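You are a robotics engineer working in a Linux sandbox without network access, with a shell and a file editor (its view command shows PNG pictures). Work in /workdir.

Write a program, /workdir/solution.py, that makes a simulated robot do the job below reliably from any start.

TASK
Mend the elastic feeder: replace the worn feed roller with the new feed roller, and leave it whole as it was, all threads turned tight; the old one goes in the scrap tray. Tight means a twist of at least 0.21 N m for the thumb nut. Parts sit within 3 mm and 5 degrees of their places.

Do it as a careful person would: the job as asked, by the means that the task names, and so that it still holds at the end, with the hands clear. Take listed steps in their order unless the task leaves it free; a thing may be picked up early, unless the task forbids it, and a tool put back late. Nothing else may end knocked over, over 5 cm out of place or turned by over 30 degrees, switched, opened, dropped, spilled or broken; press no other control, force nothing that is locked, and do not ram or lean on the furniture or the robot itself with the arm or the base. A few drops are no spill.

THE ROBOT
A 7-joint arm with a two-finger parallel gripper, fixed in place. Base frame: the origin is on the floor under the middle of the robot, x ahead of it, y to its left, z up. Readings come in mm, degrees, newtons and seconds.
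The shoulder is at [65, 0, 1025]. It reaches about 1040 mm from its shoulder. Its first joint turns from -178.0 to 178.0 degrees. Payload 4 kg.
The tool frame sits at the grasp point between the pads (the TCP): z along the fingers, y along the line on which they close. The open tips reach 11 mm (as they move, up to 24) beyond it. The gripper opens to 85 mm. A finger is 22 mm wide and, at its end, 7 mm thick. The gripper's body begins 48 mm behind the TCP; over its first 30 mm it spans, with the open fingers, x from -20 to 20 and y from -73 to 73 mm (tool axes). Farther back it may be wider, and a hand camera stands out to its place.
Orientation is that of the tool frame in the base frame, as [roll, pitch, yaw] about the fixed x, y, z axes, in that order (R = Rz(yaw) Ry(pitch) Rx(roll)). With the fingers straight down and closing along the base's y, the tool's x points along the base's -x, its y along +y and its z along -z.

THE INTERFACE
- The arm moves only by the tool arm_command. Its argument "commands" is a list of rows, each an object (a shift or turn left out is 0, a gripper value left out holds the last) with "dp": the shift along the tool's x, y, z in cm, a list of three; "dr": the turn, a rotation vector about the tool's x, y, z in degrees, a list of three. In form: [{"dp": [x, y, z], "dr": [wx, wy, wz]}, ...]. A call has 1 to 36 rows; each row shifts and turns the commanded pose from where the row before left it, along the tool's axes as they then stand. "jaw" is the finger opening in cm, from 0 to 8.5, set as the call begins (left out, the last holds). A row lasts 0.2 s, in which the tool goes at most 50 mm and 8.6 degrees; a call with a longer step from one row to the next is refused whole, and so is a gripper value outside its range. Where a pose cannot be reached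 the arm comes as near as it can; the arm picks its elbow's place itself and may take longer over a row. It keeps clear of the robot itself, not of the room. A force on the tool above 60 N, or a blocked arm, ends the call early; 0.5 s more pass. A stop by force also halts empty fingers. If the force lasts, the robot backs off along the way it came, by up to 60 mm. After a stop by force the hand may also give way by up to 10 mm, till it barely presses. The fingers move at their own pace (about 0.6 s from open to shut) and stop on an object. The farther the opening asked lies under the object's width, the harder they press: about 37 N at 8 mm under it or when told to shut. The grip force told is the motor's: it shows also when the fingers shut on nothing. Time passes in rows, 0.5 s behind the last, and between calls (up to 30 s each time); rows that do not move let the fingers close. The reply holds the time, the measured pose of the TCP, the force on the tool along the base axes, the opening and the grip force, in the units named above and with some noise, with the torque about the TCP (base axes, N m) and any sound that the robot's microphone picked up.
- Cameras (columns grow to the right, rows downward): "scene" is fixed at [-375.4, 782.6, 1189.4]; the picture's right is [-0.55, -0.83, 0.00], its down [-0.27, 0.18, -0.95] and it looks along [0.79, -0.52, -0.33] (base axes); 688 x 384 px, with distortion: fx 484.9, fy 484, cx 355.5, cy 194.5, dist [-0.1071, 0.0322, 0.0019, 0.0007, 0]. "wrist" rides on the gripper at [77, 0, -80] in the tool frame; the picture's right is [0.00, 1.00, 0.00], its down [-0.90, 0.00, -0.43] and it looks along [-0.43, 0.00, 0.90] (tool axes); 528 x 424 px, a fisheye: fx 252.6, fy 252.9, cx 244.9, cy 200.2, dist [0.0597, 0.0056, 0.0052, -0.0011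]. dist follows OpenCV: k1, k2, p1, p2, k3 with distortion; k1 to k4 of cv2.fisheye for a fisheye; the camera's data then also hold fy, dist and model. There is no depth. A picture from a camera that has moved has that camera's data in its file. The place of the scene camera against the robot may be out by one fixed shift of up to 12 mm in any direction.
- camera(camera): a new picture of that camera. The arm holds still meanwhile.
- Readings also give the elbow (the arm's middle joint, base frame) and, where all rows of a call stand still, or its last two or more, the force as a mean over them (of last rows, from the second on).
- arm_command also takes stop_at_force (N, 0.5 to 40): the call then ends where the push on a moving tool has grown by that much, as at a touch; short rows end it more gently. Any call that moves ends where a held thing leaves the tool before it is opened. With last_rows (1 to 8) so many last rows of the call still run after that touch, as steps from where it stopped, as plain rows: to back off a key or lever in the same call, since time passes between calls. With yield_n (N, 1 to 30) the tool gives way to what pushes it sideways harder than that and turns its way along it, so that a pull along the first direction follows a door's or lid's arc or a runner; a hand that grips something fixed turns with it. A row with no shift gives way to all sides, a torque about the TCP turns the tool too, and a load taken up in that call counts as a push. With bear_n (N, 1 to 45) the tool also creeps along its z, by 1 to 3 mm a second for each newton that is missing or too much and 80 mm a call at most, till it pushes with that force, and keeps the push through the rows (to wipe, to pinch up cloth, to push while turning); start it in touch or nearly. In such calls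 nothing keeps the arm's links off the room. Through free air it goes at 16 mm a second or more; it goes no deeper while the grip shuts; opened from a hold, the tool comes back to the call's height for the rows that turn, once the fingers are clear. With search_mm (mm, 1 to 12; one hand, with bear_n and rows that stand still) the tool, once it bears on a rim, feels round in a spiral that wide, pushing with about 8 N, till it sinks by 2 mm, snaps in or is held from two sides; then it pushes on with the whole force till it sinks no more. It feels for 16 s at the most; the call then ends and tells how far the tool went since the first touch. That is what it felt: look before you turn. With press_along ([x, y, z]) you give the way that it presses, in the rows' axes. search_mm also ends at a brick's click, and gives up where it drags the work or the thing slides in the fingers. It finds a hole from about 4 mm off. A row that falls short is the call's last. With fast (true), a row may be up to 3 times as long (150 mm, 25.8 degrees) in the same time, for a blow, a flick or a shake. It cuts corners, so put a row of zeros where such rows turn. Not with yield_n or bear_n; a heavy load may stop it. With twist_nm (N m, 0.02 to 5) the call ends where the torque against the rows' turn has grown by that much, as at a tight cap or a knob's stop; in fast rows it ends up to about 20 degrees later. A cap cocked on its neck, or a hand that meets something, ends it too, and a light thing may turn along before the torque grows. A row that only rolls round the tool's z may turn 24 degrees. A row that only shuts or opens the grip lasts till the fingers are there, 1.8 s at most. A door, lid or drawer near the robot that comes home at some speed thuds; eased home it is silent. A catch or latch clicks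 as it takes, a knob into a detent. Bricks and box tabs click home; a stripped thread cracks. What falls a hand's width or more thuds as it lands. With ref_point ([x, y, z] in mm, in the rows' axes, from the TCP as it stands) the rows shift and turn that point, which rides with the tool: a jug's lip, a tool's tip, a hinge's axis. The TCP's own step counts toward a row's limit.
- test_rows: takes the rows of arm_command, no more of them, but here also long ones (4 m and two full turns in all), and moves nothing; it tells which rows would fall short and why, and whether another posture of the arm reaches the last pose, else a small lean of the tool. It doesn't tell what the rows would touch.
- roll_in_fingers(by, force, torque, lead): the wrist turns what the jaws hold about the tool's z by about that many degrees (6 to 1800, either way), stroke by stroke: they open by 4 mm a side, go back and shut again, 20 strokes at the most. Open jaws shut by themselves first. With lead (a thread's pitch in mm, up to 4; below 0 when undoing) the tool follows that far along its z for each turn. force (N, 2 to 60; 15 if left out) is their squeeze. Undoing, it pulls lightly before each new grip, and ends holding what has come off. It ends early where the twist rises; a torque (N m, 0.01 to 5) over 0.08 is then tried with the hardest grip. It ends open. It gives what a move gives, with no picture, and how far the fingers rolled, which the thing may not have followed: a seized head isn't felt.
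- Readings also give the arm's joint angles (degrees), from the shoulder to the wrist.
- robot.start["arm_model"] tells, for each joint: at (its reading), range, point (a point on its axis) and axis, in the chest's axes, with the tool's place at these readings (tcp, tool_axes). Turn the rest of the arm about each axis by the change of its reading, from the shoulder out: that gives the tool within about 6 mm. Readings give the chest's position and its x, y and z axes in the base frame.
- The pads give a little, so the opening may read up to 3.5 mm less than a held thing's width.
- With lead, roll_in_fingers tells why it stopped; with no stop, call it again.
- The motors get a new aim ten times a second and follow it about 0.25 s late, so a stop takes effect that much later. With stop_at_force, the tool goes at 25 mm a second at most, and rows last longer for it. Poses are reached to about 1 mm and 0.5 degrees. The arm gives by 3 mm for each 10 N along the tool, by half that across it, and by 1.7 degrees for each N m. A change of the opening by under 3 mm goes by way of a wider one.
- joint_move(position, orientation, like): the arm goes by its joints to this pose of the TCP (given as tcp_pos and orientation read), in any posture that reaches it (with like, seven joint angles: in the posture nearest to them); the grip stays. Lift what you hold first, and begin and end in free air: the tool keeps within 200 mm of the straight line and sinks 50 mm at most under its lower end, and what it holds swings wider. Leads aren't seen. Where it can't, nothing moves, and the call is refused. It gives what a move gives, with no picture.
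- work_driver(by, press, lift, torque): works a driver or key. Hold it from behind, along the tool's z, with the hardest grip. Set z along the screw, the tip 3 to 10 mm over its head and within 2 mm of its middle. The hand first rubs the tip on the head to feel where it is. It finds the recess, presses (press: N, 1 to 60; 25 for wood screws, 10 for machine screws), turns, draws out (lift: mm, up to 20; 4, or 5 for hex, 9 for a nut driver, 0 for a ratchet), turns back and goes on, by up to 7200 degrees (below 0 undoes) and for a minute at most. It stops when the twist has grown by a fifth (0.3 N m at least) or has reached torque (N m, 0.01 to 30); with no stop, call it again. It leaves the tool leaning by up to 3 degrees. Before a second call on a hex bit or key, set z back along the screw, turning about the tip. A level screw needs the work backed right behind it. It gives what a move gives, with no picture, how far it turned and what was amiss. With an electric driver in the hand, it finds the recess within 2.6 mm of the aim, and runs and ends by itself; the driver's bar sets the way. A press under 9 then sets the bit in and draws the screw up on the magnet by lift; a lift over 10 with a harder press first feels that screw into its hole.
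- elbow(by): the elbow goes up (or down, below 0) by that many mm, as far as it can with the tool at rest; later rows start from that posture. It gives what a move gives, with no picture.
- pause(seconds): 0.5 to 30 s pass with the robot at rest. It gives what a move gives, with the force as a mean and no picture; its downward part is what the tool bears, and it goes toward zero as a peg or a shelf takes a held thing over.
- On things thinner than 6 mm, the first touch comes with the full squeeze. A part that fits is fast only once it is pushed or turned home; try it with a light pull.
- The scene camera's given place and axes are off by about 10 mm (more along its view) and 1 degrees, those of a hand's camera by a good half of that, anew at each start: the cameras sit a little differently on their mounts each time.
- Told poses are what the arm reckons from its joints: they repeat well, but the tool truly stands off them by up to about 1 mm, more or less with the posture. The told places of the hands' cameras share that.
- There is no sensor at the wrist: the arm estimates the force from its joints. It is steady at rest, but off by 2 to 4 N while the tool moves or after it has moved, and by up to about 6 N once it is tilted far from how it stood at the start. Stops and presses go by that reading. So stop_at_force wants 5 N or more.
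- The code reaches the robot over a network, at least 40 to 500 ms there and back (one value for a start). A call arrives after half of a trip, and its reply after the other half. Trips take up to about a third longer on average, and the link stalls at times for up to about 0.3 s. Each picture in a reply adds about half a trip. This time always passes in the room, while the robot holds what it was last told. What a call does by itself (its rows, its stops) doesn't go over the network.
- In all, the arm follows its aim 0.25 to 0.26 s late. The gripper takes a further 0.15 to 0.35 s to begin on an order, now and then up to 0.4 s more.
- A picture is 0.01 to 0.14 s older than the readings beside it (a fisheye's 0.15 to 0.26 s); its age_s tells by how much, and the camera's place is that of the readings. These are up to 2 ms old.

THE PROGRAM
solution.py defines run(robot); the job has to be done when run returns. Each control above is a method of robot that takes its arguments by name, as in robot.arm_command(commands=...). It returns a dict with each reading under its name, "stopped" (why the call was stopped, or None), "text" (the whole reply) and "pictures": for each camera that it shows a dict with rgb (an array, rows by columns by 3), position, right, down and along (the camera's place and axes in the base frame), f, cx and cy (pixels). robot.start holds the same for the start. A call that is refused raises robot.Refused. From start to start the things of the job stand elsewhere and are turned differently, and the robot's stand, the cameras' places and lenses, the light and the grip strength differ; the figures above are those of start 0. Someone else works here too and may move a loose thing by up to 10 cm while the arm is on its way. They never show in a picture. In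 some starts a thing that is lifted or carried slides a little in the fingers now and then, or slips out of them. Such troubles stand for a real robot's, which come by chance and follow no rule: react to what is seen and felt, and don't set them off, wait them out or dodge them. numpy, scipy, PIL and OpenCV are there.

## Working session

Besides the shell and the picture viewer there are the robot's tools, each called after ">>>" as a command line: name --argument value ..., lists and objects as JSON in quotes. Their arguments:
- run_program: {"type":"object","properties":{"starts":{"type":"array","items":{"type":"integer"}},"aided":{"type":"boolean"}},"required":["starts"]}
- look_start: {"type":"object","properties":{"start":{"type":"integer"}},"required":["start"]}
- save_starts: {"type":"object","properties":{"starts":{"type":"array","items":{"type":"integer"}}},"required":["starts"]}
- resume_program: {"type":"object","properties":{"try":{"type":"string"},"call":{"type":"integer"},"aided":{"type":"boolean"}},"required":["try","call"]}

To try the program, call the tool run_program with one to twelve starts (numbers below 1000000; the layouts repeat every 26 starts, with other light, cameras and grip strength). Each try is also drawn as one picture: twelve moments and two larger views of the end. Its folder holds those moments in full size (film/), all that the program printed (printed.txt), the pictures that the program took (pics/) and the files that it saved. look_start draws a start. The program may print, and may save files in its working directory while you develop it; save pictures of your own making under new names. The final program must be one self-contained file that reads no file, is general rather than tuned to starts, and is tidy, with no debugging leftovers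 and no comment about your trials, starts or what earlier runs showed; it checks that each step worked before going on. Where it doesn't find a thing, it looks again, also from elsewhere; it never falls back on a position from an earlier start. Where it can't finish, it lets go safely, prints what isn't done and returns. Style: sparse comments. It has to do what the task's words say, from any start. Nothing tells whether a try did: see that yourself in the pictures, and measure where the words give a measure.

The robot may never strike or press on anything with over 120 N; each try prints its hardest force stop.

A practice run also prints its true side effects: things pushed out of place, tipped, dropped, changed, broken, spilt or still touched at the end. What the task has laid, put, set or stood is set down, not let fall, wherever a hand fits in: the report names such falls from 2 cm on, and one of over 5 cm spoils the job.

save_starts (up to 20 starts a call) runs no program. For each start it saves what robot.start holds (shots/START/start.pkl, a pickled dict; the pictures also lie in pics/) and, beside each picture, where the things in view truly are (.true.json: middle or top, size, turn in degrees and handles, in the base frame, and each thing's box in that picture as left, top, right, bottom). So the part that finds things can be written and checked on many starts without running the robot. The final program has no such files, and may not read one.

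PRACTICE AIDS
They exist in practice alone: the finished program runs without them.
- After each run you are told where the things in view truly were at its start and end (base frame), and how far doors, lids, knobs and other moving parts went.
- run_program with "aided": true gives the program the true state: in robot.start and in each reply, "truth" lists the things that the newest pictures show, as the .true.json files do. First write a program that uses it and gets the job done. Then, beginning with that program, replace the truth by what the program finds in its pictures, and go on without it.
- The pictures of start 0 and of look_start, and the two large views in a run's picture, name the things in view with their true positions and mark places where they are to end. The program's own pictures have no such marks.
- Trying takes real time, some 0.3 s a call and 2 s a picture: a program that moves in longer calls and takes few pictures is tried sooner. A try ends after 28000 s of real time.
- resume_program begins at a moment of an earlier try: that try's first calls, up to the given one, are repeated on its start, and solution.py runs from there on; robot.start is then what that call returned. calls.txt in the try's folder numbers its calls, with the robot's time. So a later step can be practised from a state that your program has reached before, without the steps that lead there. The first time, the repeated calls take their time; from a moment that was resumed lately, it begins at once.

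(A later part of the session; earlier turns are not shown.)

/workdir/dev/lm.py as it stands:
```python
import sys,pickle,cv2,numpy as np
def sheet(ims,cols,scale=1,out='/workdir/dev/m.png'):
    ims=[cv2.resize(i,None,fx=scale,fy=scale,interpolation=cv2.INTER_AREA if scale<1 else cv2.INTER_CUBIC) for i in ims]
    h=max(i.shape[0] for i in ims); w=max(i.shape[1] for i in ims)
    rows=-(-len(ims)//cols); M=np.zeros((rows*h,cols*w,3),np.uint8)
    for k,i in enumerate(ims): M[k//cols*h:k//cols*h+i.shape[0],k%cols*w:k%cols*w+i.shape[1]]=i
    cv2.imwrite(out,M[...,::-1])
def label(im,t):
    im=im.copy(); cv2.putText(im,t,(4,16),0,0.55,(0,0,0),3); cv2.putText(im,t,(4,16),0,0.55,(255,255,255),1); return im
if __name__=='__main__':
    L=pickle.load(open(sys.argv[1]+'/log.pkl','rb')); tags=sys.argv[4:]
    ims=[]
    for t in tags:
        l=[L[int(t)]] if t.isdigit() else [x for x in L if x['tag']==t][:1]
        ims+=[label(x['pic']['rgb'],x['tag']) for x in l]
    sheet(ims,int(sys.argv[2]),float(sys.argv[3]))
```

```bash
cd /workdir; cat src/g_job.py
```

```text
# ---------------------------------------------------------------- the job

CLEAR = 118.0           # over the bench: the underside of what passes over the feeder
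HIGH = 325.0            # over the bench: the tool, where the way is not known to be free
LEAD, STROKE = 1.25, 344.0
NUT_FREE = 8.0          # a nut rests this far above its seat before the thread takes
NUT_TORQUE = 0.35
DRAG = 20.0             # how far the feeder lags behind the aim when it is slid
TRIES = 6


class Job:
    def __init__(self, robot):
        self.robot, self.arm, self.feeder = robot, Arm(robot), Feeder()
        self.tray = Part('scrap tray', TRAY, rise=None)
        self.bench = self.held = self.grasp = self.across = None
        self.pulled = np.zeros(3)

    # -- moving about

    def work_yaw(self):
        return yaw_of(self.feeder.pose) + self.across

    def carry_level(self):
        return self.bench.level + CLEAR + (self.held.kind.depth if self.held else finger_reach(0))

    def rise(self, **options):
        way = self.carry_level() - self.arm.aim[2, 3]
        return way < 1 or self.arm.go(raised(self.arm.aim, way), **options)

    def travel(self, point, yaw, above=0.0, **options):
        """To carrying height over the point; high over everything where the way is not known to be free."""
        arm = self.arm
        self.rise()
        target, here = hand(np.r_[point[:2], self.carry_level() + above], yaw), arm.aim
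        if gap(here[:3, 3], point) > 15 or abs(wrap(yaw - yaw_of(here))) > 10:
            level = max(here[2, 3], target[2, 3])
            if not self.bench.passable(arm.way(target, 40), part_discs(self.held.kind, 115) if self.held else []):
                level = max(level, self.bench.level + HIGH)
            for end in (here, target):
                if level > end[2, 3] + 10:
                    arm.move(hand(np.r_[end[:2, 3], level], yaw_of(end)), rest=0)
            if not self.bench.passable([target], []):
                options['stop_at_force'] = 15
        arm.move(target, **options)

    def obstacles(self, without=None):
        things = [extent(BASE, self.feeder.pose), (self.feeder.pose, 95, 26, 101)]
        return things + [extent(part.kind, part.place, 12 if part in (self.tray, self.feeder.new) else 0)
                         for part in (*self.feeder.parts, self.tray) if part.rise is None and part is not without]

    def hand_yaw(self, part):
        """The yaw at which the hand has room at the part, as near as can be to that at which it was put down."""
        place = self.feeder.place_of(part)
        any_way = part.kind not in (TOP_PLATE, BEARING_PLATE) and not 15 < part.tilt < 165
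        if part.rise is not None or (any_way and len(self.feeder.shelves(place[:3, 3])) > 1):
            return self.work_yaw()
        outward = azimuth(place[:3, 3])
        yaw, turns = outward if part.hand_yaw is None else part.hand_yaw, np.arange(-180, 180, 15)
        if not any_way:
            yaw, turns = yaw + wrap(yaw_of(place) - yaw, 180), np.array([0, 180])
        in_tray = part is self.tray or self.is_scrapped(part)
        room = self.bench.room(self.obstacles(part))
        discs = [disc for disc in hand_discs(part.kind.width) if disc[3] > 40 or not in_tray]
        costs = [self.bench.crowding(room, place[None, :3, 3], yaw + turn, discs)[0] + 2 * abs(turn)
                 + 1e6 * (abs(wrap(yaw + turn - outward)) > 160) for turn in turns]
        return yaw + turns[np.argmin(costs)]

    # -- looking

    def in_hand(self):
        return [(self.arm.tool @ self.grasp, self.held.kind.solids)] if self.held else []

    def see_grasp(self, view):
        """Measures how the part sits in the fingers, where it may have slid or tipped."""
        kind = self.held.kind
        usual = view.tool @ pose(UP * kind.depth) @ DOWN
        firsts = [usual, *matches(view, [(kind, np.eye(4))], usual[:3, 3], 12,
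                                  yaw_of(usual) + np.array([-5, 0, 5] if kind is GEAR else [0]), count=2)]
        firsts = [usual @ pose(apply(inv(usual), first[:3, 3]), (0, tip, 0))
                  for first in firsts for tip in ([0] if kind.round else [-5, 0, 5])]
        (place, quality), *other = (best_of(refine(view, shape, usual, (6, 0.4, 6, 0.2, 5, 1), first) for first in firsts)
                                    for shape in ([kind, kind.inverted()] if kind.hub else [kind]))
        if best_of(other)[1] > max(0.85 * quality, 0.33):
            self.held.tilt = 180.0
            raise Mishap('it is upside down')
        if quality > 0.33:
            top = pose(UP * kind.height)
            offset = inv(usual @ top) @ place @ top
            if tilt_of(offset) < 1.5:
                offset = upright(offset[:3, 3], yaw_of(offset))
            self.grasp = inv(view.tool) @ usual @ top @ offset @ inv(top)

    def look(self):
        view = self.arm.look()
        if self.held and not self.held.tilt:
            self.see_grasp(view)
        return view

    def vantages(self, point, yaw, **options):
        for aside, above in ((0, 0), (0, 80), (-65, 40), (65, 40)):
            over = point + heading(yaw + 90) * aside
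            if not aside or self.bench.passable([upright(over, yaw)], []):
                self.travel(over, yaw, above, **options)
                yield self.look()

    def track(self, view):
        feeder, bodies = self.feeder, self.in_hand()
        at, quality = feeder.fit(view, feeder.pose, bodies)
        if quality < 0.55 or gap(at[:3, 3], feeder.pose[:3, 3]) > 2.5:
            yaws = yaw_of(feeder.pose) + np.arange(-48, 49, 3)
            at, quality = best_of([(at, quality), feeder.search(view, feeder.pose[:3, 3], 135, yaws, bodies)])
        if quality > 0.44:
            feeder.pose = at
        return quality > 0.44

    def watch_feeder(self, along=0.0, aside=0.0):
        """Brings the hand over a point of the feeder and measures its pose anew."""
        for _ in range(4):
            before = self.feeder.pose
            point = apply(before, np.array([along, aside, 0]))
            if any(self.track(view) for view in self.vantages(point, self.work_yaw())):
                if gap(apply(self.feeder.pose, np.array([along, aside, 0])), point) < 10:
                    return
            elif not any(self.track(view) for view in survey(self.arm, azimuth(point) + np.array([-28, 0, 28]))):
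                break
        raise Failed('the feeder is lost from sight')

    def may_lie(self, part, point):
        twins = [self.feeder.place_of(other) for other in self.feeder.parts if other.kind is part.kind and other is not part]
        return (self.bench.holds(point) and all(gap(point, twin[:3, 3]) > 20 for twin in twins)
                and abs(point[2] - self.bench.level - max(self.feeder.shelves(point))) < 6)

    def recognise(self, view, part):
        """The part's pose in a view, or None: where it is expected, else on its shaft or anywhere near."""
        feeder, kind = self.feeder, part.kind
        if len(feeder.shelves(feeder.place_of(part)[:3, 3])) > 1:
            self.track(view)
        expected, bodies = feeder.place_of(part), feeder.bodies(feeder.pose, part.seat) + self.in_hand()

        def on_shaft(rises):
            return [refine(view, kind, feeder.pose @ part.seat @ pose(UP * rise), (0.7, 0.7, 3, 1, 1, 0.4), bodies=bodies)
                    for rise in rises if part.seat is not None]

        def lying(level, span, swing):
            near = upright(np.r_[expected[:2, 3], level], yaw_of(expected))
            return [s for s in sightings(view, kind, near, span, swing, bodies) if self.may_lie(part, s[0][:3, 3])]

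        found = lying(expected[2, 3], 14, 6) if part.rise is None else on_shaft([part.rise])
        if best_of(found)[1] < 0.45:
            found += on_shaft(range(0, 48, 4))
            for shelf in feeder.shelves() if part.seat is not None else [0]:
                found += lying(self.bench.level + shelf, 160, 90)
        place, quality = best_of(found)
        return place if quality > 0.38 else None

    def seek(self, part, views):
        """The places on the bench at which the part shows in these wide views, the likeliest first."""
        bodies, spread = self.feeder.bodies(self.feeder.pose) + self.in_hand(), (4, 4, 0.4, 0.3, 0.3, 4)
        places = [place for view in views
                  for place, quality in sightings(view, part.kind, pose(np.r_[view.camera[:2, 3], self.bench.level]), 500, 90, bodies, 5)
                  if quality > 0.3 and self.may_lie(part, place[:3, 3])]
        return ranked([(place, sum(refine(view, part.kind, place, spread, bodies=bodies)[1] ** 2 for view in views))
                       for place in places], 0.25)

    def seek_tumbled(self, part, views, point, span, least):
        """The poses near the point in which a round part that does not lie flat may be, the likeliest first."""
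        kind, found = part.kind, []
        bodies, half = self.feeder.bodies(self.feeder.pose, part.seat) + self.in_hand(), UP * kind.width / 2
        for shelf in self.feeder.shelves() if kind.round else []:
            middles = patches(views, kind, np.r_[point[:2], self.bench.level + shelf] + half, span, bodies, 8)
            found += [tumbled(views, kind, middle, bodies) for middle in middles if self.may_lie(part, middle - half)]
        return ranked([s for s in found if apply(s[0], kind.corners)[:, 2].min() > self.bench.level - 7], least)

    def find_near(self, part):
        """Brings the hand over the part and measures where it is, if that is near where it is thought to be."""
        options = {} if self.held else {'jaw': (min(part.kind.width, 52) + 14) / 10}
        for _ in range(4):
            point, views = self.feeder.place_of(part)[:3, 3], []
            for view in self.vantages(point, self.hand_yaw(part), **options):
                views.append(view)
                place = self.recognise(view, part)
                if place is not None:
                    break
            else:
                place = next(self.seek_tumbled(part, views, point, 160, 0.5), None)
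            if place is None:
                return False
            self.feeder.record(part, place)
            if gap(part.place[:3, 3], point) < 12:
                return True
        return False

    def locate(self, part):
        if self.find_near(part):
            return
        point = self.feeder.place_of(part)[:3, 3]
        for turns in ((-28, 0, 28), (-55, -15, 15, 55)):
            views = list(survey(self.arm, azimuth(point) + np.array(turns)))
            if any(self.track(view) for view in views) and part.rise is not None and self.find_near(part):
                return
            for guesses in (self.seek(part, views), self.seek_tumbled(part, views, point, 500, 0.35)):
                for guess in islice(guesses, 2):
                    self.feeder.record(part, guess)
                    if self.find_near(part):
                        return
        raise Failed(f'the {part.name} is not to be found')

    # -- picking up and putting down

    def reach_down(self, tool):
        if not self.arm.go(tool, step=5, stop_at_force=10) and self.arm.tool[2, 3] > tool[2, 3] + 3:
            raise Mishap('something is in the way of the fingers')

    def pick(self, part):
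        arm, kind, place = self.arm, part.kind, self.feeder.place_of(part)
        on_shaft, yaw = part.rise is not None, self.hand_yaw(part)
        depth = min(kind.depth, kind.height / 2 - 3 + finger_reach(kind.width)) if part.tilt else kind.depth
        if on_shaft and kind is NUT:
            self.unscrew(part)
        else:
            self.travel(place[:3, 3], yaw, jaw=(kind.width + 14) / 10)
            self.reach_down(hand(place[:3, 3] + UP * depth, yaw))
            now = None if on_shaft or kind.round else self.recognise(arm.look(), part)
            if now is not None and gap(now[:3, 3], place[:3, 3]) > 10:
                raise Mishap('it has been moved')
            arm.grip(kind.width)
        self.held, self.grasp, part.rise, part.place = part, pose(UP * depth) @ DOWN, None, place
        if not (self.rise(step=5, stop_at_force=14) if on_shaft else self.rise(step=15)):
            raise Mishap('it does not come off')

    def tool_for(self, point, yaw):
        """The tool's pose that stands the held part on the point, turned to yaw."""
        return hand(point, yaw) @ DOWN @ inv(self.grasp)

    def lower(self, tool, force=5):
        """Straight down till something is touched; gives the height left to the tool pose given."""
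        self.arm.go(raised(self.arm.aim, tool[2, 3] - 4 - self.arm.aim[2, 3]), step=2.5, stop_at_force=force)
        return self.arm.tool[2, 3] - tool[2, 3]

    def open_round(self, width):
        self.held = self.arm.holding = None
        self.arm.go(raised(self.arm.aim, 0.5), wait=4, jaw=(width + 14) / 10)

    def release(self, width):
        self.open_round(width)
        self.rise()

    def set_down(self, point, yaw):
        """Lowers the held part onto the point, as last seen in the fingers; False where something is in the way."""
        arm, part = self.arm, self.held
        tool = self.tool_for(point, yaw + yaw_of(DOWN @ self.grasp))
        slack = part.kind.length / 2 * abs(np.sin(np.radians(part.tilt)))
        if tilt_of(tool) > 1 or gap(tool[:3, 3], arm.aim[:3, 3]) > 6:
            arm.move(hand(np.r_[tool[:2, 3], arm.aim[2, 3]], yaw), rest=0)
        if not arm.go(raised(tool, 10 + slack), step=5, stop_at_force=9) or self.lower(tool) > 7 + slack:
            self.rise()
            return False
        place = arm.tool @ self.grasp
        part.place, part.hand_yaw = upright(np.r_[place[:2, 3], point[2]], yaw_of(place)), yaw
        return True

    def quarter_turn(self, part, on_edge):
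        """Takes a new grip on the part between the fingers and tips it over about the line on which they close."""
        arm, kind = self.arm, part.kind
        before, after = (kind.width / 2, kind.height / 2)[::1 if on_edge else -1]
        hold = DOWN @ pose((4 if on_edge else -4, 0, 4 - finger_reach(kind.width)))

        def tool(height, lean):
            return upright(part.place[:3, 3] + UP * height, part.hand_yaw) @ pose(turn=(0, lean, 0)) @ hold

        def lean(height, to):
            start = -np.degrees(np.arcsin(arm.aim[2, 0]))
            for angle in np.linspace(start, to, int(abs(to - start) / 25) + 2)[1:]:
                arm.lift_elbow()
                arm.move(tool(height, angle), stop_at_force=20)

        self.open_round(kind.width)
        arm.go(raised(arm.aim, 5))
        lean(before + 6, LEANS[0])
        self.reach_down(tool(before + 0.5, LEANS[0]))
        arm.grip(kind.width)
        arm.go(tool(kind.width / 2 + 12, LEANS[0]), step=10)
        lean(kind.width / 2 + 12, LEANS[1])
        self.lower(tool(after, LEANS[1]))

    def parking_spot(self, part, leans=()):
        near, yaw, things = self.feeder.pose[:3, 3], self.work_yaw(), self.obstacles(part)
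        for plate in (self.feeder.top, self.feeder.bearing):
            if plate.seated and part.kind.round and not leans:
                kept = self.bench.spot(plate.kind, things, near, yaw)
                things += [extent(plate.kind, kept), (kept, 14, 48, 8)]
        return self.bench.spot(part.kind, things, near, yaw, leans)

    def park(self, part):
        """Lays the held part on the bench, flat and the right way up."""
        turns = round(part.tilt / 90) if part.kind.round else 0
        for _ in range(3):
            spot = self.parking_spot(part, LEANS if turns else ())
            self.travel(spot[:3, 3], yaw_of(spot))
            self.look()
            if self.set_down(spot[:3, 3], yaw_of(spot)):
                part.tilt = 0.0
                for left in range(turns, 0, -1):
                    self.quarter_turn(part, left == 1)
                return self.release(part.kind.width)
            self.bench.mark(extent(part.kind, spot, 15), False)
        raise Mishap('there is no free place for it')

    def is_parked(self, part):
        return part.rise is None and not part.tilt and part.place[2, 3] < self.bench.level + 6

    def scrap(self, part):
        self.locate(self.tray)
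        point, yaw = self.tray.place[:3, 3] + UP * 4, self.hand_yaw(self.tray)
        self.travel(point, yaw)
        if not self.set_down(point, yaw):
            raise Mishap('it does not go down into the tray')
        self.release(part.kind.width)

    def is_scrapped(self, part):
        inner = np.array([TRAY.length, TRAY.width]) / 2 - 15
        return part.rise is None and (np.abs(apply(inv(self.tray.place), part.place[:3, 3])[:2]) < inner).all()

    def insert(self, part):
        arm, feeder, kind = self.arm, self.feeder, part.kind
        rest = NUT_FREE if kind is NUT else 0.0
        for _ in range(3):
            if kind.round:
                self.watch_feeder(part.seat[0, 3])
            else:
                self.watch_feeder(0, np.copysign(80, apply(inv(feeder.pose), arm.aim[:3, 3])[1]))
                self.travel(feeder.pose[:3, 3], self.work_yaw())
                self.look()
            seat, yaw = feeder.pose @ part.seat, self.work_yaw() + yaw_of(DOWN @ self.grasp)
            tool = self.tool_for(seat[:3, 3] + UP * rest, yaw + (wrap(yaw_of(seat) - yaw, kind.pitch) if kind.pitch else 0))
            arm.move(raised(tool, CLEAR - 6 - part.seat[2, 3] - rest))
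            left = self.lower(tool)
            for _ in range(2):
                if left > 4.5:
                    arm.feel_down()
                    left = arm.tool[2, 3] - tool[2, 3]
                    left = self.lower(tool) if left > 4.5 else left
            if left <= 4.5:
                part.rise = rest
                self.release(kind.width)
                return
            self.rise(step=5, stop_at_force=14)
        raise Mishap('it does not go on')

    # -- the nuts

    def reach_nut(self, nut, wrist):
        """Open fingers round the nut, with the last joint at this angle."""
        point = self.feeder.place_of(nut)[:3, 3]
        self.travel(point, self.work_yaw())
        self.arm.roll(self.arm.wrist - wrist)
        self.arm.move(hand(np.r_[point[:2], self.arm.aim[2, 3]], yaw_of(self.arm.aim)), rest=0)
        self.reach_down(hand(point + UP * NUT.depth, yaw_of(self.arm.aim)))

    def unscrew(self, nut):
        """Ends holding the nut, just above its post."""
        arm, rise = self.arm, nut.rise
        self.reach_nut(nut, -STROKE / 2)
        for stroke in range(11):
            arm.roll(-STROKE, -LEAD * STROKE / 360, jaw=2.6 if stroke else 2.0)
            rise += LEAD * STROKE / 360
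            nut.rise = min(rise, NUT_FREE)
            if rise > NUT_FREE:
                here = arm.aim
                arm.grip(NUT.width)
                if arm.go(raised(here, 12), step=2, stop_at_force=6):
                    return
                arm.go(here)
                arm.holding = None
            arm.roll(STROKE, jaw=3.8)
        raise Mishap('it does not come off its thread')

    def screw(self, nut):
        """Runs the nut down in long strokes and tightens it; tells whether the twist was reached."""
        arm = self.arm
        nut.rise = NUT_FREE if nut.rise > NUT_FREE - 2 else nut.rise
        self.reach_nut(nut, STROKE / 2)
        for _ in range(int(nut.rise * 360 / STROKE / LEAD)):
            arm.roll(STROKE, LEAD * STROKE / 360, jaw=2.6, twist_nm=0.35)
            stopped = arm.stopped
            arm.roll(arm.wrist - STROKE / 2, jaw=3.8)
            if stopped:
                break
        tight = any(arm.tighten(NUT_TORQUE, LEAD) for _ in range(4))
        nut.rise = 0.0
        self.release(NUT.width)
        return tight

    # -- the feeder as a whole

    def slide_feeder(self, shift):
        arm, feeder = self.arm, self.feeder
        along, tips, width = (BESIDE_WHEEL, 52, 52) if feeder.bearing.seated else (20.5, 30, 40)
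        self.watch_feeder(along)
        tool = hand(apply(feeder.pose, np.array([along, 0, tips + finger_reach(width)])), self.work_yaw())
        self.travel(tool[:3, 3], self.work_yaw(), jaw=(width + 14) / 10)
        self.reach_down(tool)
        arm.grip(width)
        before = feeder.pose
        arm.go(pose(shift * (1 + DRAG / norm(shift))) @ tool, step=4, rest=2, stop_at_force=40)
        moved = pose((arm.tool - tool)[:3, 3] * (1, 1, 0))
        feeder.pose = moved @ before
        arm.go(moved @ tool, step=4)
        self.release(width)
        self.watch_feeder(along)
        self.pulled += (feeder.pose - before)[:3, 3]

    def bring_near(self):
        """Slides the feeder closer where a nut is too far off for the fingers to stand straight over it."""
        posts = [(self.feeder.pose @ nut.seat)[:3, 3] for nut in self.feeder.nuts]
        if max(gap(post, SHOULDER) for post in posts) > REACH:
            shifts = ground_grid((0, 0), 140, 4).reshape(-1, 3)
            far = np.max([norm((post + shifts - SHOULDER)[:, :2], axis=1) for post in posts], 0)
            crowding = self.bench.crowding(self.bench.room(self.obstacles()[2:]), self.feeder.pose[:3, 3] + shifts,
                                           yaw_of(self.feeder.pose), part_discs(BASE))
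            self.slide_feeder(shifts[np.argmin(norm(shifts, axis=1) + 0.1 * crowding + 1e6 * (far > REACH - 8))])

    # -- the steps

    def recover(self):
        """Ends with the hand empty, at carrying height."""
        arm, part = self.arm, self.held
        if part and arm.holding is None:
            part.place = upright(np.r_[arm.tool[:2, 3], self.bench.level], yaw_of(arm.tool))
            part.tilt, part.fell = 0.0, True
        elif part and self.rise(step=5, stop_at_force=20):
            return self.park(part)
        self.release(min(max(arm.width, part.kind.width if part else 0), 66))

    def repeat(self, name, step):
        """Tries a step, which tells whether it finds the work done, till it does."""
        mishap = None
        for _ in range(TRIES):
            try:
                if mishap:
                    self.recover()
                    mishap = None
                if step():
                    return
            except Mishap as error:
                mishap = error
                print(f'{name}: {mishap}; trying again')
        raise Failed(f'the {name} cannot be brought to its place')

    def transfer(self, part, put, done):
        def step():
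            self.bring_near()
            self.locate(part)
            fell, part.fell = part.fell, False
            if done(part) and (put == self.park or not fell):
                return True
            self.pick(part)
            (self.park if part.tilt else put)(part)

        self.repeat(part.name, step)

    def fasten(self, nut):
        tight = False

        def step():
            nonlocal tight
            if tight:
                self.locate(nut)
                if nut.seated:
                    return True
                tight = False
                if nut.rise is not None:
                    self.pick(nut)
                    self.insert(nut)
            self.transfer(nut, self.insert, lambda part: part.rise is not None and part.rise < NUT_FREE + 3.5)
            tight = self.screw(nut)

        self.repeat(nut.name, step)

    def put_back(self):
        if norm(self.pulled) < 12:
            return True
        self.slide_feeder(-self.pulled)

    def prepare(self):
        arm, feeder = self.arm, self.feeder
        arm.jaws(0)
        middle = mat_azimuth(self.robot.start['pictures']['scene'])
        wide = find_feeder(arm, feeder, middle)
        close = calibrate(arm, feeder)
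        for view in wide:
            view.camera = view.tool @ arm.mount
        self.across, self.bench = along_feeder(feeder), Bench(feeder.pose[:3, 3], wide + close)
        self.bench.mark(extent(BASE, feeder.pose, 10), True)
        for part in (self.tray, feeder.new):
            for turns in ((), (-15, 15), (-55, 55)):
                wide += survey(arm, middle + np.array(turns)) if turns else []
                part.place = next(self.seek(part, wide), None)
                if part.place is not None:
                    break
            else:
                raise Failed(f'the {part.name} is not to be found')
            self.bench.mark(extent(part.kind, part.place, 10), True)

    def steps(self):
        feeder = self.feeder
        steps = [('find the feeder, the new roller and the tray', self.prepare)]
        steps += [(f'take off the {part.name}', partial(self.transfer, part, self.park, self.is_parked))
                  for part in feeder.stack]
        steps += [('put the worn roller in the tray', partial(self.transfer, feeder.worn, self.scrap, self.is_scrapped))]
        for part in (feeder.new, *reversed(feeder.stack)):
            fit = partial(self.transfer, part, self.insert, lambda part: part.seated)
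            steps += [(f'fit the {part.name}', partial(self.fasten, part) if part.kind is NUT else fit)]
        return steps + [('put the feeder back in its place', partial(self.repeat, 'feeder', self.put_back))]

    def withdraw(self):
        arm = self.arm
        if self.bench is not None and (self.held or arm.aim[2, 3] < self.carry_level() - 5):
            self.recover()
        arm.go(hand(np.r_[arm.aim[:2, 3], max(arm.aim[2, 3], SHOULDER[2] - 60)], yaw_of(arm.aim)), jaw=8.5)


def run(robot):
    job = Job(robot)
    steps = job.steps()
    try:
        while steps:
            steps[0][1]()
            steps.pop(0)
    except (Failed, Mishap, robot.Refused) as error:
        print(f'Stopped: {error}. Not done:', '; '.join(name for name, _ in steps))
    try:
        job.withdraw()
    except (Failed, Mishap, robot.Refused) as error:
        print(f'The hand could not be drawn back: {error}')
    if not steps:
        print('The feeder is mended.')
```

```bash
cd /workdir; cat dev/harness.py dev/x_pdrop.py dev/x_drop.py dev/tum.py dev/t_tum.py dev/pics.py; ls runs | tail -30
```

```text
# ======== development harness
import pickle as _pk, sys as _sys, time as _time, traceback as _tb, os as _os
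_D = open('dbg.txt', 'w'); _L = open('calls.pkl', 'wb'); _T0 = _time.time()
np.set_printoptions(precision=1, suppress=True, linewidth=250)
def dbg(*a): print(*a, file=_D, flush=True)
class Spy:
    def __init__(s, robot, replay=None):
        s.robot, s.Refused, s.n, s.truth, s.old, s.t = robot, robot.Refused, 0, None, [], 0
        s.start = robot.start
        if replay:
            with open(replay[0], 'rb') as f: s.old = [_pk.load(f) for _ in range(replay[1] + 1)]
            s.start = s.old.pop(0)['reply']
        _pk.dump(dict(name='start', reply=s.start), _L)
    def __getattr__(s, name):
        def call(**kw):
            s.n += 1
            who = [f.name for f in _tb.extract_stack()[:-1] if f.name[0] not in '<_' and f.name not in ('run', 'go', 'w', 'repeat', 'step', 'transfer', 'call')][-3:]
            if s.old:
                e = s.old.pop(0); r = e['reply']
                if e['name'] != name: dbg('REPLAY MISMATCH', e['name'], name)
            else: r = getattr(s.robot, name)(**kw)
            if name == 'camera': s.truth = r.get('truth')
            J = globals().get('JOB')
            st = dict(tool=J.arm.tool, mount=J.arm.mount, width=J.arm.width, feeder=J.feeder.pose, parts=[(p.rise, p.place) for p in J.feeder.parts], held=J.held and J.feeder.parts.index(J.held), grasp=J.grasp) if J and name == 'camera' else None
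            _pk.dump(dict(name=name, kw=kw, reply=r, who=who, state=st), _L); _L.flush()
            if name == 'camera': dbg('%3d' % s.n, 'pic', '/'.join(who))
            else:
                o = ' '.join('%s=%s' % (k, len(v) if k == 'commands' else np.round(v, 2)) for k, v in kw.items() if k not in ('like', 'orientation', 'position', 'press_along'))
                x = {k: v for k, v in r.items() if k not in ('stopped', 'text', 'time', 'tcp_pos', 'orientation', 'wrist_force', 'ft_torque', 'gripper_width', 'grip_force', 'joint angles', 'elbow', 'chest position', 'chest axes', 'truth', 'pictures', 'mean force') and 'joints allow' not in k and 'stopped' not in k}
                dbg('%3d' % s.n, '%.0f' % r['time'], '/'.join(who), o.replace('commands', 'n').replace('stop_at_force', 'sf'), r['tcp_pos'], r['orientation'], 'F', r['wrist_force'], 'w', r['gripper_width'], 'j7 %.0f' % r['joint angles'][6], (r['stopped'] or '')[:120], x or '', 'OOR' if 'out of reach' in r['text'] else '')
            return r
        return call
_best_of = best_of; LASTQ = [0]
def best_of(found):
    r = _best_of(found)
    if r[0] is not None: LASTQ[1:] = LASTQ[:1]; LASTQ[0] = r[1]
    return r
def _truth(name, place):
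    name = name.replace('new ', '')
    l = [t for t in SPY.truth or [] if t['name'] == name and 'centre' in t]
    if not l: return ''
    t = min(l, key=lambda t: norm(np.array(t['centre']) - place[:3, 3]))
    return 'true %s err %s yaw %s/%.1f tilt %s' % (t['centre'], place[:3, 3] + place[:3, 2] * t['size'][2] / 2 - t['centre'] if t['tilt'] < 2 else '-', t['yaw'], yaw_of(place), t['tilt'])
def _wrap(owner, name, after):
    f = getattr(owner, name) if owner else globals()[name]
    def w(*a, **k):
        t = _time.time(); r = f(*a, **k); s = after(r, *a)
        if s is not None: dbg('     #', name, s, '(%.0fs)' % (_time.time() - t) if _time.time() - t > 3 else '')
        return r
    setattr(owner, name, w) if owner else globals().__setitem__(name, w)
_wrap(Job, 'recognise', lambda r, j, v, p: '%s q%.2f %s' % (p.name, LASTQ[0], 'NONE' if r is None else '%s %s' % (r[:3, 3], _truth(p.name, r))))
_ranked = ranked
def ranked(found, least):
    dbg('     # ranked', least, ['%s %.0f q%.2f' % (p[:3, 3].round(), tilt_of(p), q) for p, q in sorted(found, key=lambda s: -s[1])[:3]])
    return _ranked(found, least)
_wrap(Job, 'find_near', lambda r, j, p: '%s %s rise %s tilt %.0f %s' % (r, p.name, p.rise, p.tilt, _truth(p.name, j.feeder.place_of(p))) if not r or p.tilt or p.fell else None)
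_wrap(Job, 'see_grasp', lambda r, j, v: '%s q%.2f off %s rot %s %s' % (j.held.name, LASTQ[1 if j.held.kind.hub else 0], j.grasp[:3, 3] - UP * j.held.kind.depth, turn_of(DOWN @ j.grasp), _truth(j.held.name, v.tool @ j.grasp)))
_wrap(Job, 'track', lambda r, j, v: '%s q%.2f %s %.1f %s' % (r, j.feeder.fit(v, j.feeder.pose, j.in_hand())[1], j.feeder.pose[:3, 3], yaw_of(j.feeder.pose), _truth('elastic feeder base', j.feeder.pose)))
_wrap(Job, 'lower', lambda r, j, t: 'left %.1f' % r)
_wrap(Job, 'hand_yaw', lambda r, j, p: None if p.rise is not None else '%s %.0f (was %s) az %.0f' % (p.name, r, p.hand_yaw, azimuth(p.place[:3, 3])))
_wrap(Bench, 'passable', lambda r, *a: None if r else 'NO')
_wrap(Bench, 'spot', lambda r, b, k, *a: '%s %.0f cost %.0f' % (r[:3, 3], yaw_of(r), -LASTQ[0]))
_wrap(None, 'fit_mount', lambda r, a, f, *x: 'q%.2f mount %s feeder %s %.1f %s' % (r, a.mount[:3, 3], f.pose[:3, 3], yaw_of(f.pose), _truth('elastic feeder base', f.pose)))
_wrap(None, 'sight_feeder', lambda r, *a: 'q%.2f %s' % (r[1], None if r[0] is None else r[0][:3, 3]))
_wrap(None, 'mat_azimuth', lambda r, *a: '%.0f' % r)
_init = Job.__init__
def _job_init(s, robot):
    global JOB
    _init(s, robot); JOB = s
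Job.__init__ = _job_init
_steps = Job.steps
def _job_steps(s):
    def logged(name, f):
        def w():
            dbg('=====', name, 'real %.0f' % (_time.time() - _T0)); f()
            if f == s.prepare: _pk.dump((s.bench.level, s.bench.grid[0, 0], s.bench.free, s.bench.inside, s.feeder.pose, s.feeder.new.place, s.tray.place), open('bench.pkl', 'wb'))
        return w
    return [(n, logged(n, f)) for n, f in EDIT(s, _steps(s))]
Job.steps = _job_steps
_print = print
def print(*a, **k):
    _print(*a, **k)
    if 'file' not in k: _print('!!!!!', *a, file=_D, flush=True)
_run = run
REPLAY = None
def EDIT(job, steps): return steps
def run(robot):
    global SPY
    SPY = Spy(robot, REPLAY)
    try: _run(SPY)
    except Exception: dbg(_tb.format_exc()); raise
def restore(robot, run, call):
    """A Job as it stood at that camera call of that run."""
    global SPY, JOB
    with open('/workdir/runs/%s/calls.pkl' % run, 'rb') as f:
        for _ in range(call + 1): e = _pk.load(f)
    st = e['state']; SPY = Spy(robot); job = Job(SPY); job.arm.mount = st['mount']; job.feeder.pose = st['feeder']
    for p, (r, pl) in zip(job.feeder.parts, st['parts']): p.rise, p.place = r, pl
    level, _, free, inside, pose0, _, job.tray.place = _pk.load(open('/workdir/runs/%s/bench.pkl' % run, 'rb'))
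    b = job.bench = Bench.__new__(Bench); b.level, b.free, b.inside = level, free, inside
    b.grid = ground_grid(pose0[:3, 3], b.SPAN, b.STEP) + UP * level; b.radius = norm((b.grid - SHOULDER)[..., :2], axis=2); b.printed = np.zeros(b.radius.shape, bool)
    job.across = along_feeder(job.feeder)
    return job
def next_case(name, cases):
    p = '/workdir/dev/case_%s.txt' % name
    n = int(open(p).read()) if _os.path.exists(p) else 0
    open(p, 'w').write(str(n + 1)); dbg('# CASE', cases[n])
    return cases[n]
def T(job, name):
    return ['%s v/z %s tilt %s yaw %.0f' % (t['name'], apply(inv(job.feeder.pose), np.array(t['centre'])).round(), t['tilt'], wrap(t['yaw'] - yaw_of(job.feeder.pose), 180)) for t in SPY.truth if t['name'] == name]
def run(robot):
    call, u, v, turn = next_case('pdrop', [(109, 3, 8, 1), (109, -5, -18, -3), (109, 10, 30, 6), (109, 0, -42, 0), (109, -15, 54, -12), (109, 2, -2.5, 0), (151, 4, 10, 2), (151, -6, -24, 4), (151, 0, 38, 0), (151, 12, -55, -10)])
    job = restore(robot, '019_start6', call); f, arm = job.feeder, job.arm
    part = f.top if call == 109 else f.bearing
    job.pick(part); p = apply(f.pose, np.array([u, v, 0.]))
    job.travel(p, job.work_yaw() + turn); arm.jaws(58); job.held = None; arm.move(arm.aim, rest=8)
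    for view in job.vantages(p, job.work_yaw(), jaw=6.6): pass
    dbg('# END', (u, v, turn), T(job, part.name))
import random
_RNG = random.Random(); _DROPPED = set(); _STEP = [0]; DROP_P = 0.5
_travel = Job.travel
def travel(s, point, yaw, above=0.0, **options):
    if s.held and _STEP[0] not in _DROPPED and gap(s.arm.aim[:3, 3], point) > 60:
        _DROPPED.add(_STEP[0])
        if _RNG.random() < DROP_P:
            s.rise(); arm = s.arm
            target = hand(np.r_[point[:2], s.carry_level()], yaw); way = arm.way(target, 40)
            if s.bench.passable(way, part_discs(s.held.kind, 115)):
                mid = way[_RNG.randrange(1, len(way))]; arm.move(mid, rest=0)
                dbg('     # DROP', s.held.name, 'at', apply(inv(s.feeder.pose), mid[:3, 3]))
                arm.jaws(s.held.kind.width + 6); arm.move(mid, rest=5)
                raise Mishap('it slipped (test)')
    return _travel(s, point, yaw, above, **options)
Job.travel = travel
def EDIT(job, steps):
    _RNG.seed(str(job.robot.start['tcp_pos']) + str(job.robot.start['pictures']['scene']['position']))
    def T(i, f):
        def w(): _STEP[0] = i; f()
        return w if i else f
    return [(n, T(i, f)) for i, (n, f) in enumerate(steps)]
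import sys; sys.path.insert(0,'/workdir/dev')
from pics import calls
from lm import sheet,label
import cv2,numpy as np
from core import *
CASES=[('018_start31',NEW_ROLLER,(51,53,56,58),(407,-69,724),-115),('018_start2',NEW_ROLLER,(53,55,61,65),(34,-616,724),-164),
('018_start31',WHEEL,(158,160,163,167),(641,-67,726),64),('018_start2',WHEEL,(172,174,177,181),(204,-310,726),-149),
('018_start31',NUT,(288,290,293,295),(545,110,719),51),('018_start2',NUT,(441,443,446,448),(251,-311,719),17),
('018_start31',GEAR,(437,439,443,445),(390,-445,724),-130),('018_start2',GEAR,(371,373,377,379),(298,-286,724),31)]
_C={}
def view(run,n):
    if run not in _C: _C[run]=calls(run)
    L=_C[run]; st=L[n]['state']; v=View(L[n]['reply']['pictures']['wrist'],st['tool']@st['mount'],st['tool'],st['width']); v.st=st; v.truth=L[n]['reply'].get('truth'); return v
if __name__=='__main__':
    ims=[]
    for run,kind,ns,c,hd in CASES:
        for n in ns[1:]:
            v=view(run,n); u=tuple(map(float,v.project(np.array([c],float))[0]))
            im=cv2.getRectSubPix(v.picture['rgb'],(70,70),u); m=colour_mask(cv2.getRectSubPix(v.rgb,(70,70),u),kind.colour)
            ims.append(cv2.resize(np.hstack([im,np.dstack([m*np.uint8(255)]*3)]),None,fx=1.5,fy=1.5,interpolation=cv2.INTER_NEAREST))
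    sheet(ims,6)
from tum import *
import time
np.set_printoptions(precision=1,suppress=True)
rng=np.random.default_rng(0)
for run,kind,ns,c,hd in CASES:
    V=[view(run,n) for n in ns[1:]]; f=Feeder(); f.pose=V[0].st['feeder']
    for p,(r,pl) in zip(f.parts,V[0].st['parts']): p.rise,p.place=r,pl
    bodies=f.bodies(f.pose); t=time.time()
    print(run,kind.colour,c,hd)
    for m in patches(V,kind,np.r_[np.array(c[:2])+rng.normal(0,20,2),704+kind.width/2],160,bodies,4):
        P,q=tumbled(V,kind,m,bodies); ax=P[:3,2]
        print('   cand',m-c,'q %.2f'%q,'err',apply(P,UP*kind.height/2)-c,'tilt %.0f head err %.0f'%(tilt_of(P),wrap(np.degrees(np.arctan2(ax[1],ax[0]))-hd,180)))
    print('   %.1fs'%(time.time()-t))
import sys,pickle,cv2,numpy as np
sys.path.insert(0,'/workdir/dev')
from lm import sheet,label
def calls(run):
    L=[]
    with open('/workdir/runs/%s/calls.pkl'%run,'rb') as f:
        try:
            while True: L.append(pickle.load(f))
        except EOFError: pass
    return L
if __name__=='__main__':
    # pics.py cols scale crop(x0,y0,x1,y1|-) run:n,n ...
    cols,scale=int(sys.argv[1]),float(sys.argv[2]); c=None if sys.argv[3]=='-' else list(map(int,sys.argv[3].split(',')))
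    ims=[]
    for a in sys.argv[4:]:
        run,ns=a.split(':'); L=calls(run)
        for n in map(int,ns.split(',')):
            im=L[n]['reply']['pictures']['wrist']['rgb']
            if c: im=im[c[1]:c[3],c[0]:c[2]]
            im=cv2.resize(np.ascontiguousarray(im),None,fx=scale,fy=scale,interpolation=cv2.INTER_CUBIC if scale>1 else cv2.INTER_AREA)
            ims.append(label(im,'%s:%d'%(run[4:],n)))
    sheet(ims,cols)
015_start59
015_start61
015_start62
015_start63
015_start65
016_start66
016_start67
016_start68
016_start70
016_start72
016_start73
016_start74
016_start75
016_start76
017_start2
017_start31
018_start2
018_start31
019_start3
019_start4
019_start6
019_start8
020_start3
021_start4
022_start6
023_start6
024_start6
025_start6
026_start6
027_start6
```

```bash
cd /workdir; for r in 022 023 024 025 026 027; do echo $r; grep -E "pic|END|CASE" runs/${r}_start6/dbg.txt | tr '\n' ';' | cut -c1-400; echo; done; grep -n -E "DROP|!!!!!" runs/019_start{3,4,6,8}/dbg.txt | cut -c1-200
```

```text
022
# CASE (109, 3, 8, 1);  1 360 pick/travel/move n=3 jaw=6.6 [636.2, -38.6, 847.5] [-179.8, -0.2, 34.6] F [1.5, -0.3, 0.2] w 66.4 j7 2   ;  2 363 pick/reach_down n=10 sf=10 [636.3, -38.3, 800.3] [-179.7, -0.2, 34.6] F [-0.2, 0.0, -0.4] w 66.4 j7 0   ;  3 364 pick/grip/jaws n=1 jaw=4.3 [636.2, -38.4, 800.2] [-179.7, -0.2, 34.7] F [-0.4, -0.4, 0.5] w 52.0 j7 0   ;  4 366 pick/rise n=10 sf=14 [636.6, -

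023
# CASE (109, -5, -18, -3);  1 360 pick/travel/move n=3 jaw=6.6 [636.1, -38.4, 847.2] [-179.8, -0.2, 34.6] F [1.4, -0.6, 0.8] w 66.4 j7 2   ;  2 363 pick/reach_down n=10 sf=10 [636.3, -37.7, 800.3] [-179.8, -0.2, 34.6] F [-0.3, 0.5, -0.3] w 66.4 j7 0   ;  3 364 pick/grip/jaws n=1 jaw=4.3 [636.3, -37.7, 800.2] [-179.7, -0.2, 34.6] F [-0.6, 0.1, -0.4] w 52.0 j7 0   ;  4 366 pick/rise n=10 sf=14 [636.

024
# CASE (109, 10, 30, 6);  1 360 pick/travel/move n=3 jaw=6.6 [636.1, -38.4, 847.2] [-179.8, -0.2, 34.6] F [1.4, -0.4, 0.3] w 66.4 j7 2   ;  2 363 pick/reach_down n=10 sf=10 [636.2, -37.6, 800.1] [-179.7, -0.2, 34.6] F [-0.3, -0.3, -0.5] w 66.4 j7 0   ;  3 364 pick/grip/jaws n=1 jaw=4.3 [636.2, -37.6, 800.2] [-179.8, -0.2, 34.6] F [-0.9, -0.6, -0.5] w 52.0 j7 0   ;  4 366 pick/rise n=10 sf=14 [636.

025
# CASE (109, 0, -42, 0);  1 360 pick/travel/move n=3 jaw=6.6 [636.1, -38.4, 847.2] [-179.8, -0.2, 34.6] F [1.4, -0.5, 0.8] w 66.4 j7 2   ;  2 363 pick/reach_down n=10 sf=10 [636.3, -37.7, 800.3] [-179.8, -0.2, 34.6] F [-0.3, 0.5, -0.3] w 66.4 j7 0   ;  3 364 pick/grip/jaws n=1 jaw=4.3 [636.3, -37.7, 800.1] [-179.7, -0.2, 34.6] F [-0.7, 0.4, -0.5] w 52.0 j7 0   ;  4 366 pick/rise n=10 sf=14 [636.6,

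026
# CASE (109, -15, 54, -12);  1 360 pick/travel/move n=3 jaw=6.6 [636.1, -38.4, 847.2] [-179.8, -0.2, 34.6] F [1.4, -0.4, 0.3] w 66.4 j7 2   ;  2 363 pick/reach_down n=10 sf=10 [636.2, -37.6, 800.1] [-179.7, -0.2, 34.6] F [-0.3, -0.3, -0.5] w 66.4 j7 0   ;  3 364 pick/grip/jaws n=1 jaw=4.3 [636.2, -37.6, 800.2] [-179.8, -0.2, 34.6] F [-0.9, -0.6, -0.5] w 52.0 j7 0   ;  4 366 pick/rise n=10 sf=14 [6

027
# CASE (109, 2, -2.5, 0);  1 360 pick/travel/move n=3 jaw=6.6 [636.1, -38.4, 847.2] [-179.8, -0.2, 34.6] F [1.4, -0.4, 0.3] w 66.4 j7 2   ;  2 363 pick/reach_down n=10 sf=10 [636.3, -37.7, 800.3] [-179.8, -0.2, 34.6] F [-0.3, 0.5, -0.3] w 66.4 j7 0   ;  3 364 pick/grip/jaws n=1 jaw=4.3 [636.3, -37.7, 800.1] [-179.7, -0.2, 34.6] F [-0.7, 0.4, -0.5] w 52.0 j7 0   ;  4 366 pick/rise n=10 sf=14 [636.6

runs/019_start3/dbg.txt:47:     # DROP hand wheel at [ -22.2 -122.9  142.2]
runs/019_start3/dbg.txt:50:!!!!! hand wheel: it slipped (test); trying again
runs/019_start3/dbg.txt:150:     # DROP top plate at [ -9.2  62.6 139.9]
runs/019_start3/dbg.txt:153:!!!!! top plate: it slipped (test); trying again
runs/019_start3/dbg.txt:213:!!!!! Stopped: it found no way there; nothing moved. Not done: take off the top plate; take off the gear; take off the gear; take off the bearing plate; put the worn roller
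runs/019_start4/dbg.txt:227:!!!!! bearing plate: it slipped from the fingers; trying again
runs/019_start4/dbg.txt:325:     # DROP gear at [  1.2 -24.9 142.3]
runs/019_start4/dbg.txt:329:!!!!! gear: it slipped (test); trying again
runs/019_start4/dbg.txt:366:     # DROP gear at [-120.8   54.4  142.3]
runs/019_start4/dbg.txt:369:!!!!! gear: it slipped (test); trying again
runs/019_start4/dbg.txt:408:     # DROP top plate at [  0.   80.  139.9]
runs/019_start4/dbg.txt:412:!!!!! top plate: it slipped (test); trying again
runs/019_start4/dbg.txt:426:!!!!! top plate: something is in the way of the fingers; trying again
runs/019_start4/dbg.txt:439:!!!!! top plate: something is in the way of the fingers; trying again
runs/019_start4/dbg.txt:449:!!!!! top plate: something is in the way of the fingers; trying again
runs/019_start4/dbg.txt:459:!!!!! top plate: something is in the way of the fingers; trying again
runs/019_start4/dbg.txt:469:!!!!! top plate: something is in the way of the fingers; trying again
runs/019_start4/dbg.txt:470:!!!!! Stopped: the top plate cannot be brought to its place. Not done: fit the top plate; fit the thumb nut; fit the thumb nut; fit the hand wheel; put the feeder back in i
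runs/019_start6/dbg.txt:89:     # DROP thumb nut at [ 78.7  28.7 143.9]
runs/019_start6/dbg.txt:92:!!!!! thumb nut: it slipped (test); trying again
runs/019_start6/dbg.txt:144:     # DROP thumb nut at [123.6  24.8 143.9]
runs/019_start6/dbg.txt:147:!!!!! thumb nut: it slipped (test); trying again
runs/019_start6/dbg.txt:213:     # DROP gear at [321.5  51.3 142.3]
runs/019_start6/dbg.txt:216:!!!!! gear: it slipped (test); trying again
runs/019_start6/dbg.txt:255:!!!!! worn feed roller: it slipped from the fingers; trying again
runs/019_start6/dbg.txt:272:     # DROP worn feed roller at [ 95.8  -4.8 157.8]
runs/019_start6/dbg.txt:275:!!!!! worn feed roller: it slipped (test); trying again
runs/019_start6/dbg.txt:390:     # DROP gear at [ 20.5   0.  142.3]
runs/019_start6/dbg.txt:393:!!!!! gear: it slipped (test); trying again
runs/019_start6/dbg.txt:454:     # DROP gear at [-20.5   0.  142.3]
runs/019_start6/dbg.txt:457:!!!!! gear: it slipped (test); trying again
runs/019_start6/dbg.txt:548:!!!!! top plate: it does not go on; trying again
runs/019_start6/dbg.txt:622:!!!!! top plate: it does not go on; trying again
runs/019_start6/dbg.txt:695:!!!!! top plate: it does not go on; trying again
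runs/019_start6/dbg.txt:770:!!!!! top plate: it does not go on; trying again
runs/019_start6/dbg.txt:845:!!!!! top plate: it does not go on; trying again
runs/019_start6/dbg.txt:918:!!!!! top plate: it does not go on; trying again
runs/019_start6/dbg.txt:919:!!!!! Stopped: the top plate cannot be brought to its place. Not done: fit the top plate; fit the thumb nut; fit the thumb nut; fit the hand wheel; put the feeder back in i
runs/019_start8/dbg.txt:47:     # DROP hand wheel at [-169.   -25.3  142.2]
runs/019_start8/dbg.txt:50:!!!!! hand wheel: it slipped (test); trying again
runs/019_start8/dbg.txt:133:     # DROP thumb nut at [ 99.8  98.9 143.9]
runs/019_start8/dbg.txt:136:!!!!! thumb nut: it slipped (test); trying again
runs/019_start8/dbg.txt:154:     # DROP top plate at [ -43.  -123.6  139.9]
runs/019_start8/dbg.txt:157:!!!!! top plate: it slipped (test); trying again
runs/019_start8/dbg.txt:177:     # DROP gear at [-199.5  -33.4  142.3]
runs/019_start8/dbg.txt:180:!!!!! gear: it slipped (test); trying again
runs/019_start8/dbg.txt:248:     # DROP worn feed roller at [ 88.   42.5 157.8]
runs/019_start8/dbg.txt:251:!!!!! worn feed roller: it slipped (test); trying again
runs/019_start8/dbg.txt:418:     # DROP gear at [-138.2  -16.5  142.3]
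runs/019_start8/dbg.txt:421:!!!!! gear: it slipped (test); trying again
runs/019_start8/dbg.txt:459:     # DROP top plate at [  0.  -80.  139.9]
runs/019_start8/dbg.txt:462:!!!!! top plate: it slipped (test); trying again
runs/019_start8/dbg.txt:473:!!!!! top plate: something is in the way of the fingers; trying again
runs/019_start8/dbg.txt:483:!!!!! top plate: something is in the way of the fingers; trying again
runs/019_start8/dbg.txt:493:!!!!! top plate: something is in the way of the fingers; trying again
runs/019_start8/dbg.txt:503:!!!!! top plate: something is in the way of the fingers; trying again
runs/019_start8/dbg.txt:513:!!!!! top plate: something is in the way of the fingers; trying again
runs/019_start8/dbg.txt:514:!!!!! Stopped: the top plate cannot be brought to its place. Not done: fit the top plate; fit the thumb nut; fit the thumb nut; fit the hand wheel; put the feeder back in i
```

```bash
cd /workdir; for r in 022 023 024 025 026 027; do echo -n "$r "; grep -E " pic " runs/${r}_start6/dbg.txt | awk '{printf "%s,",$1}'; grep -E "# END" runs/${r}_start6/dbg.txt | cut -c1-200; done; python dev/pics.py 4 0.62 - 022_start6:9,11,13,15 2>&1 | tail -1
```

```text
022 10,12,15,# END (3, 8, 1) ['top plate v/z [15. 65. 15.] tilt 28 yaw 0']
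023 10,12,16,18,# END (-5, -18, -3) ['top plate v/z [ -8. -87.   3.] tilt 180 yaw 1']
024 10,12,15,# END (10, 30, 6) ['top plate v/z [ 9. 81. 11.] tilt 162 yaw 0']
025 10,12,15,17,# END (0, -42, 0) ['top plate v/z [  2. -42.  39.] tilt 57 yaw 0']
026 10,12,17,# END (-15, 54, -12) ['top plate v/z [-6. 67. 15.] tilt 24 yaw -2']
027 10,12,15,# END (2, -2.5, 0) ['top plate v/z [  3. -98.   3.] tilt 0 yaw 0']
KeyError: 'wrist'
```

```bash
cd /workdir; python dev/pics.py 4 0.66 - 022_start6:10,12,15 023_start6:12 025_start6:10,12,15,17 024_start6:10,12,15 026_start6:12
```

```text
(no output)
```

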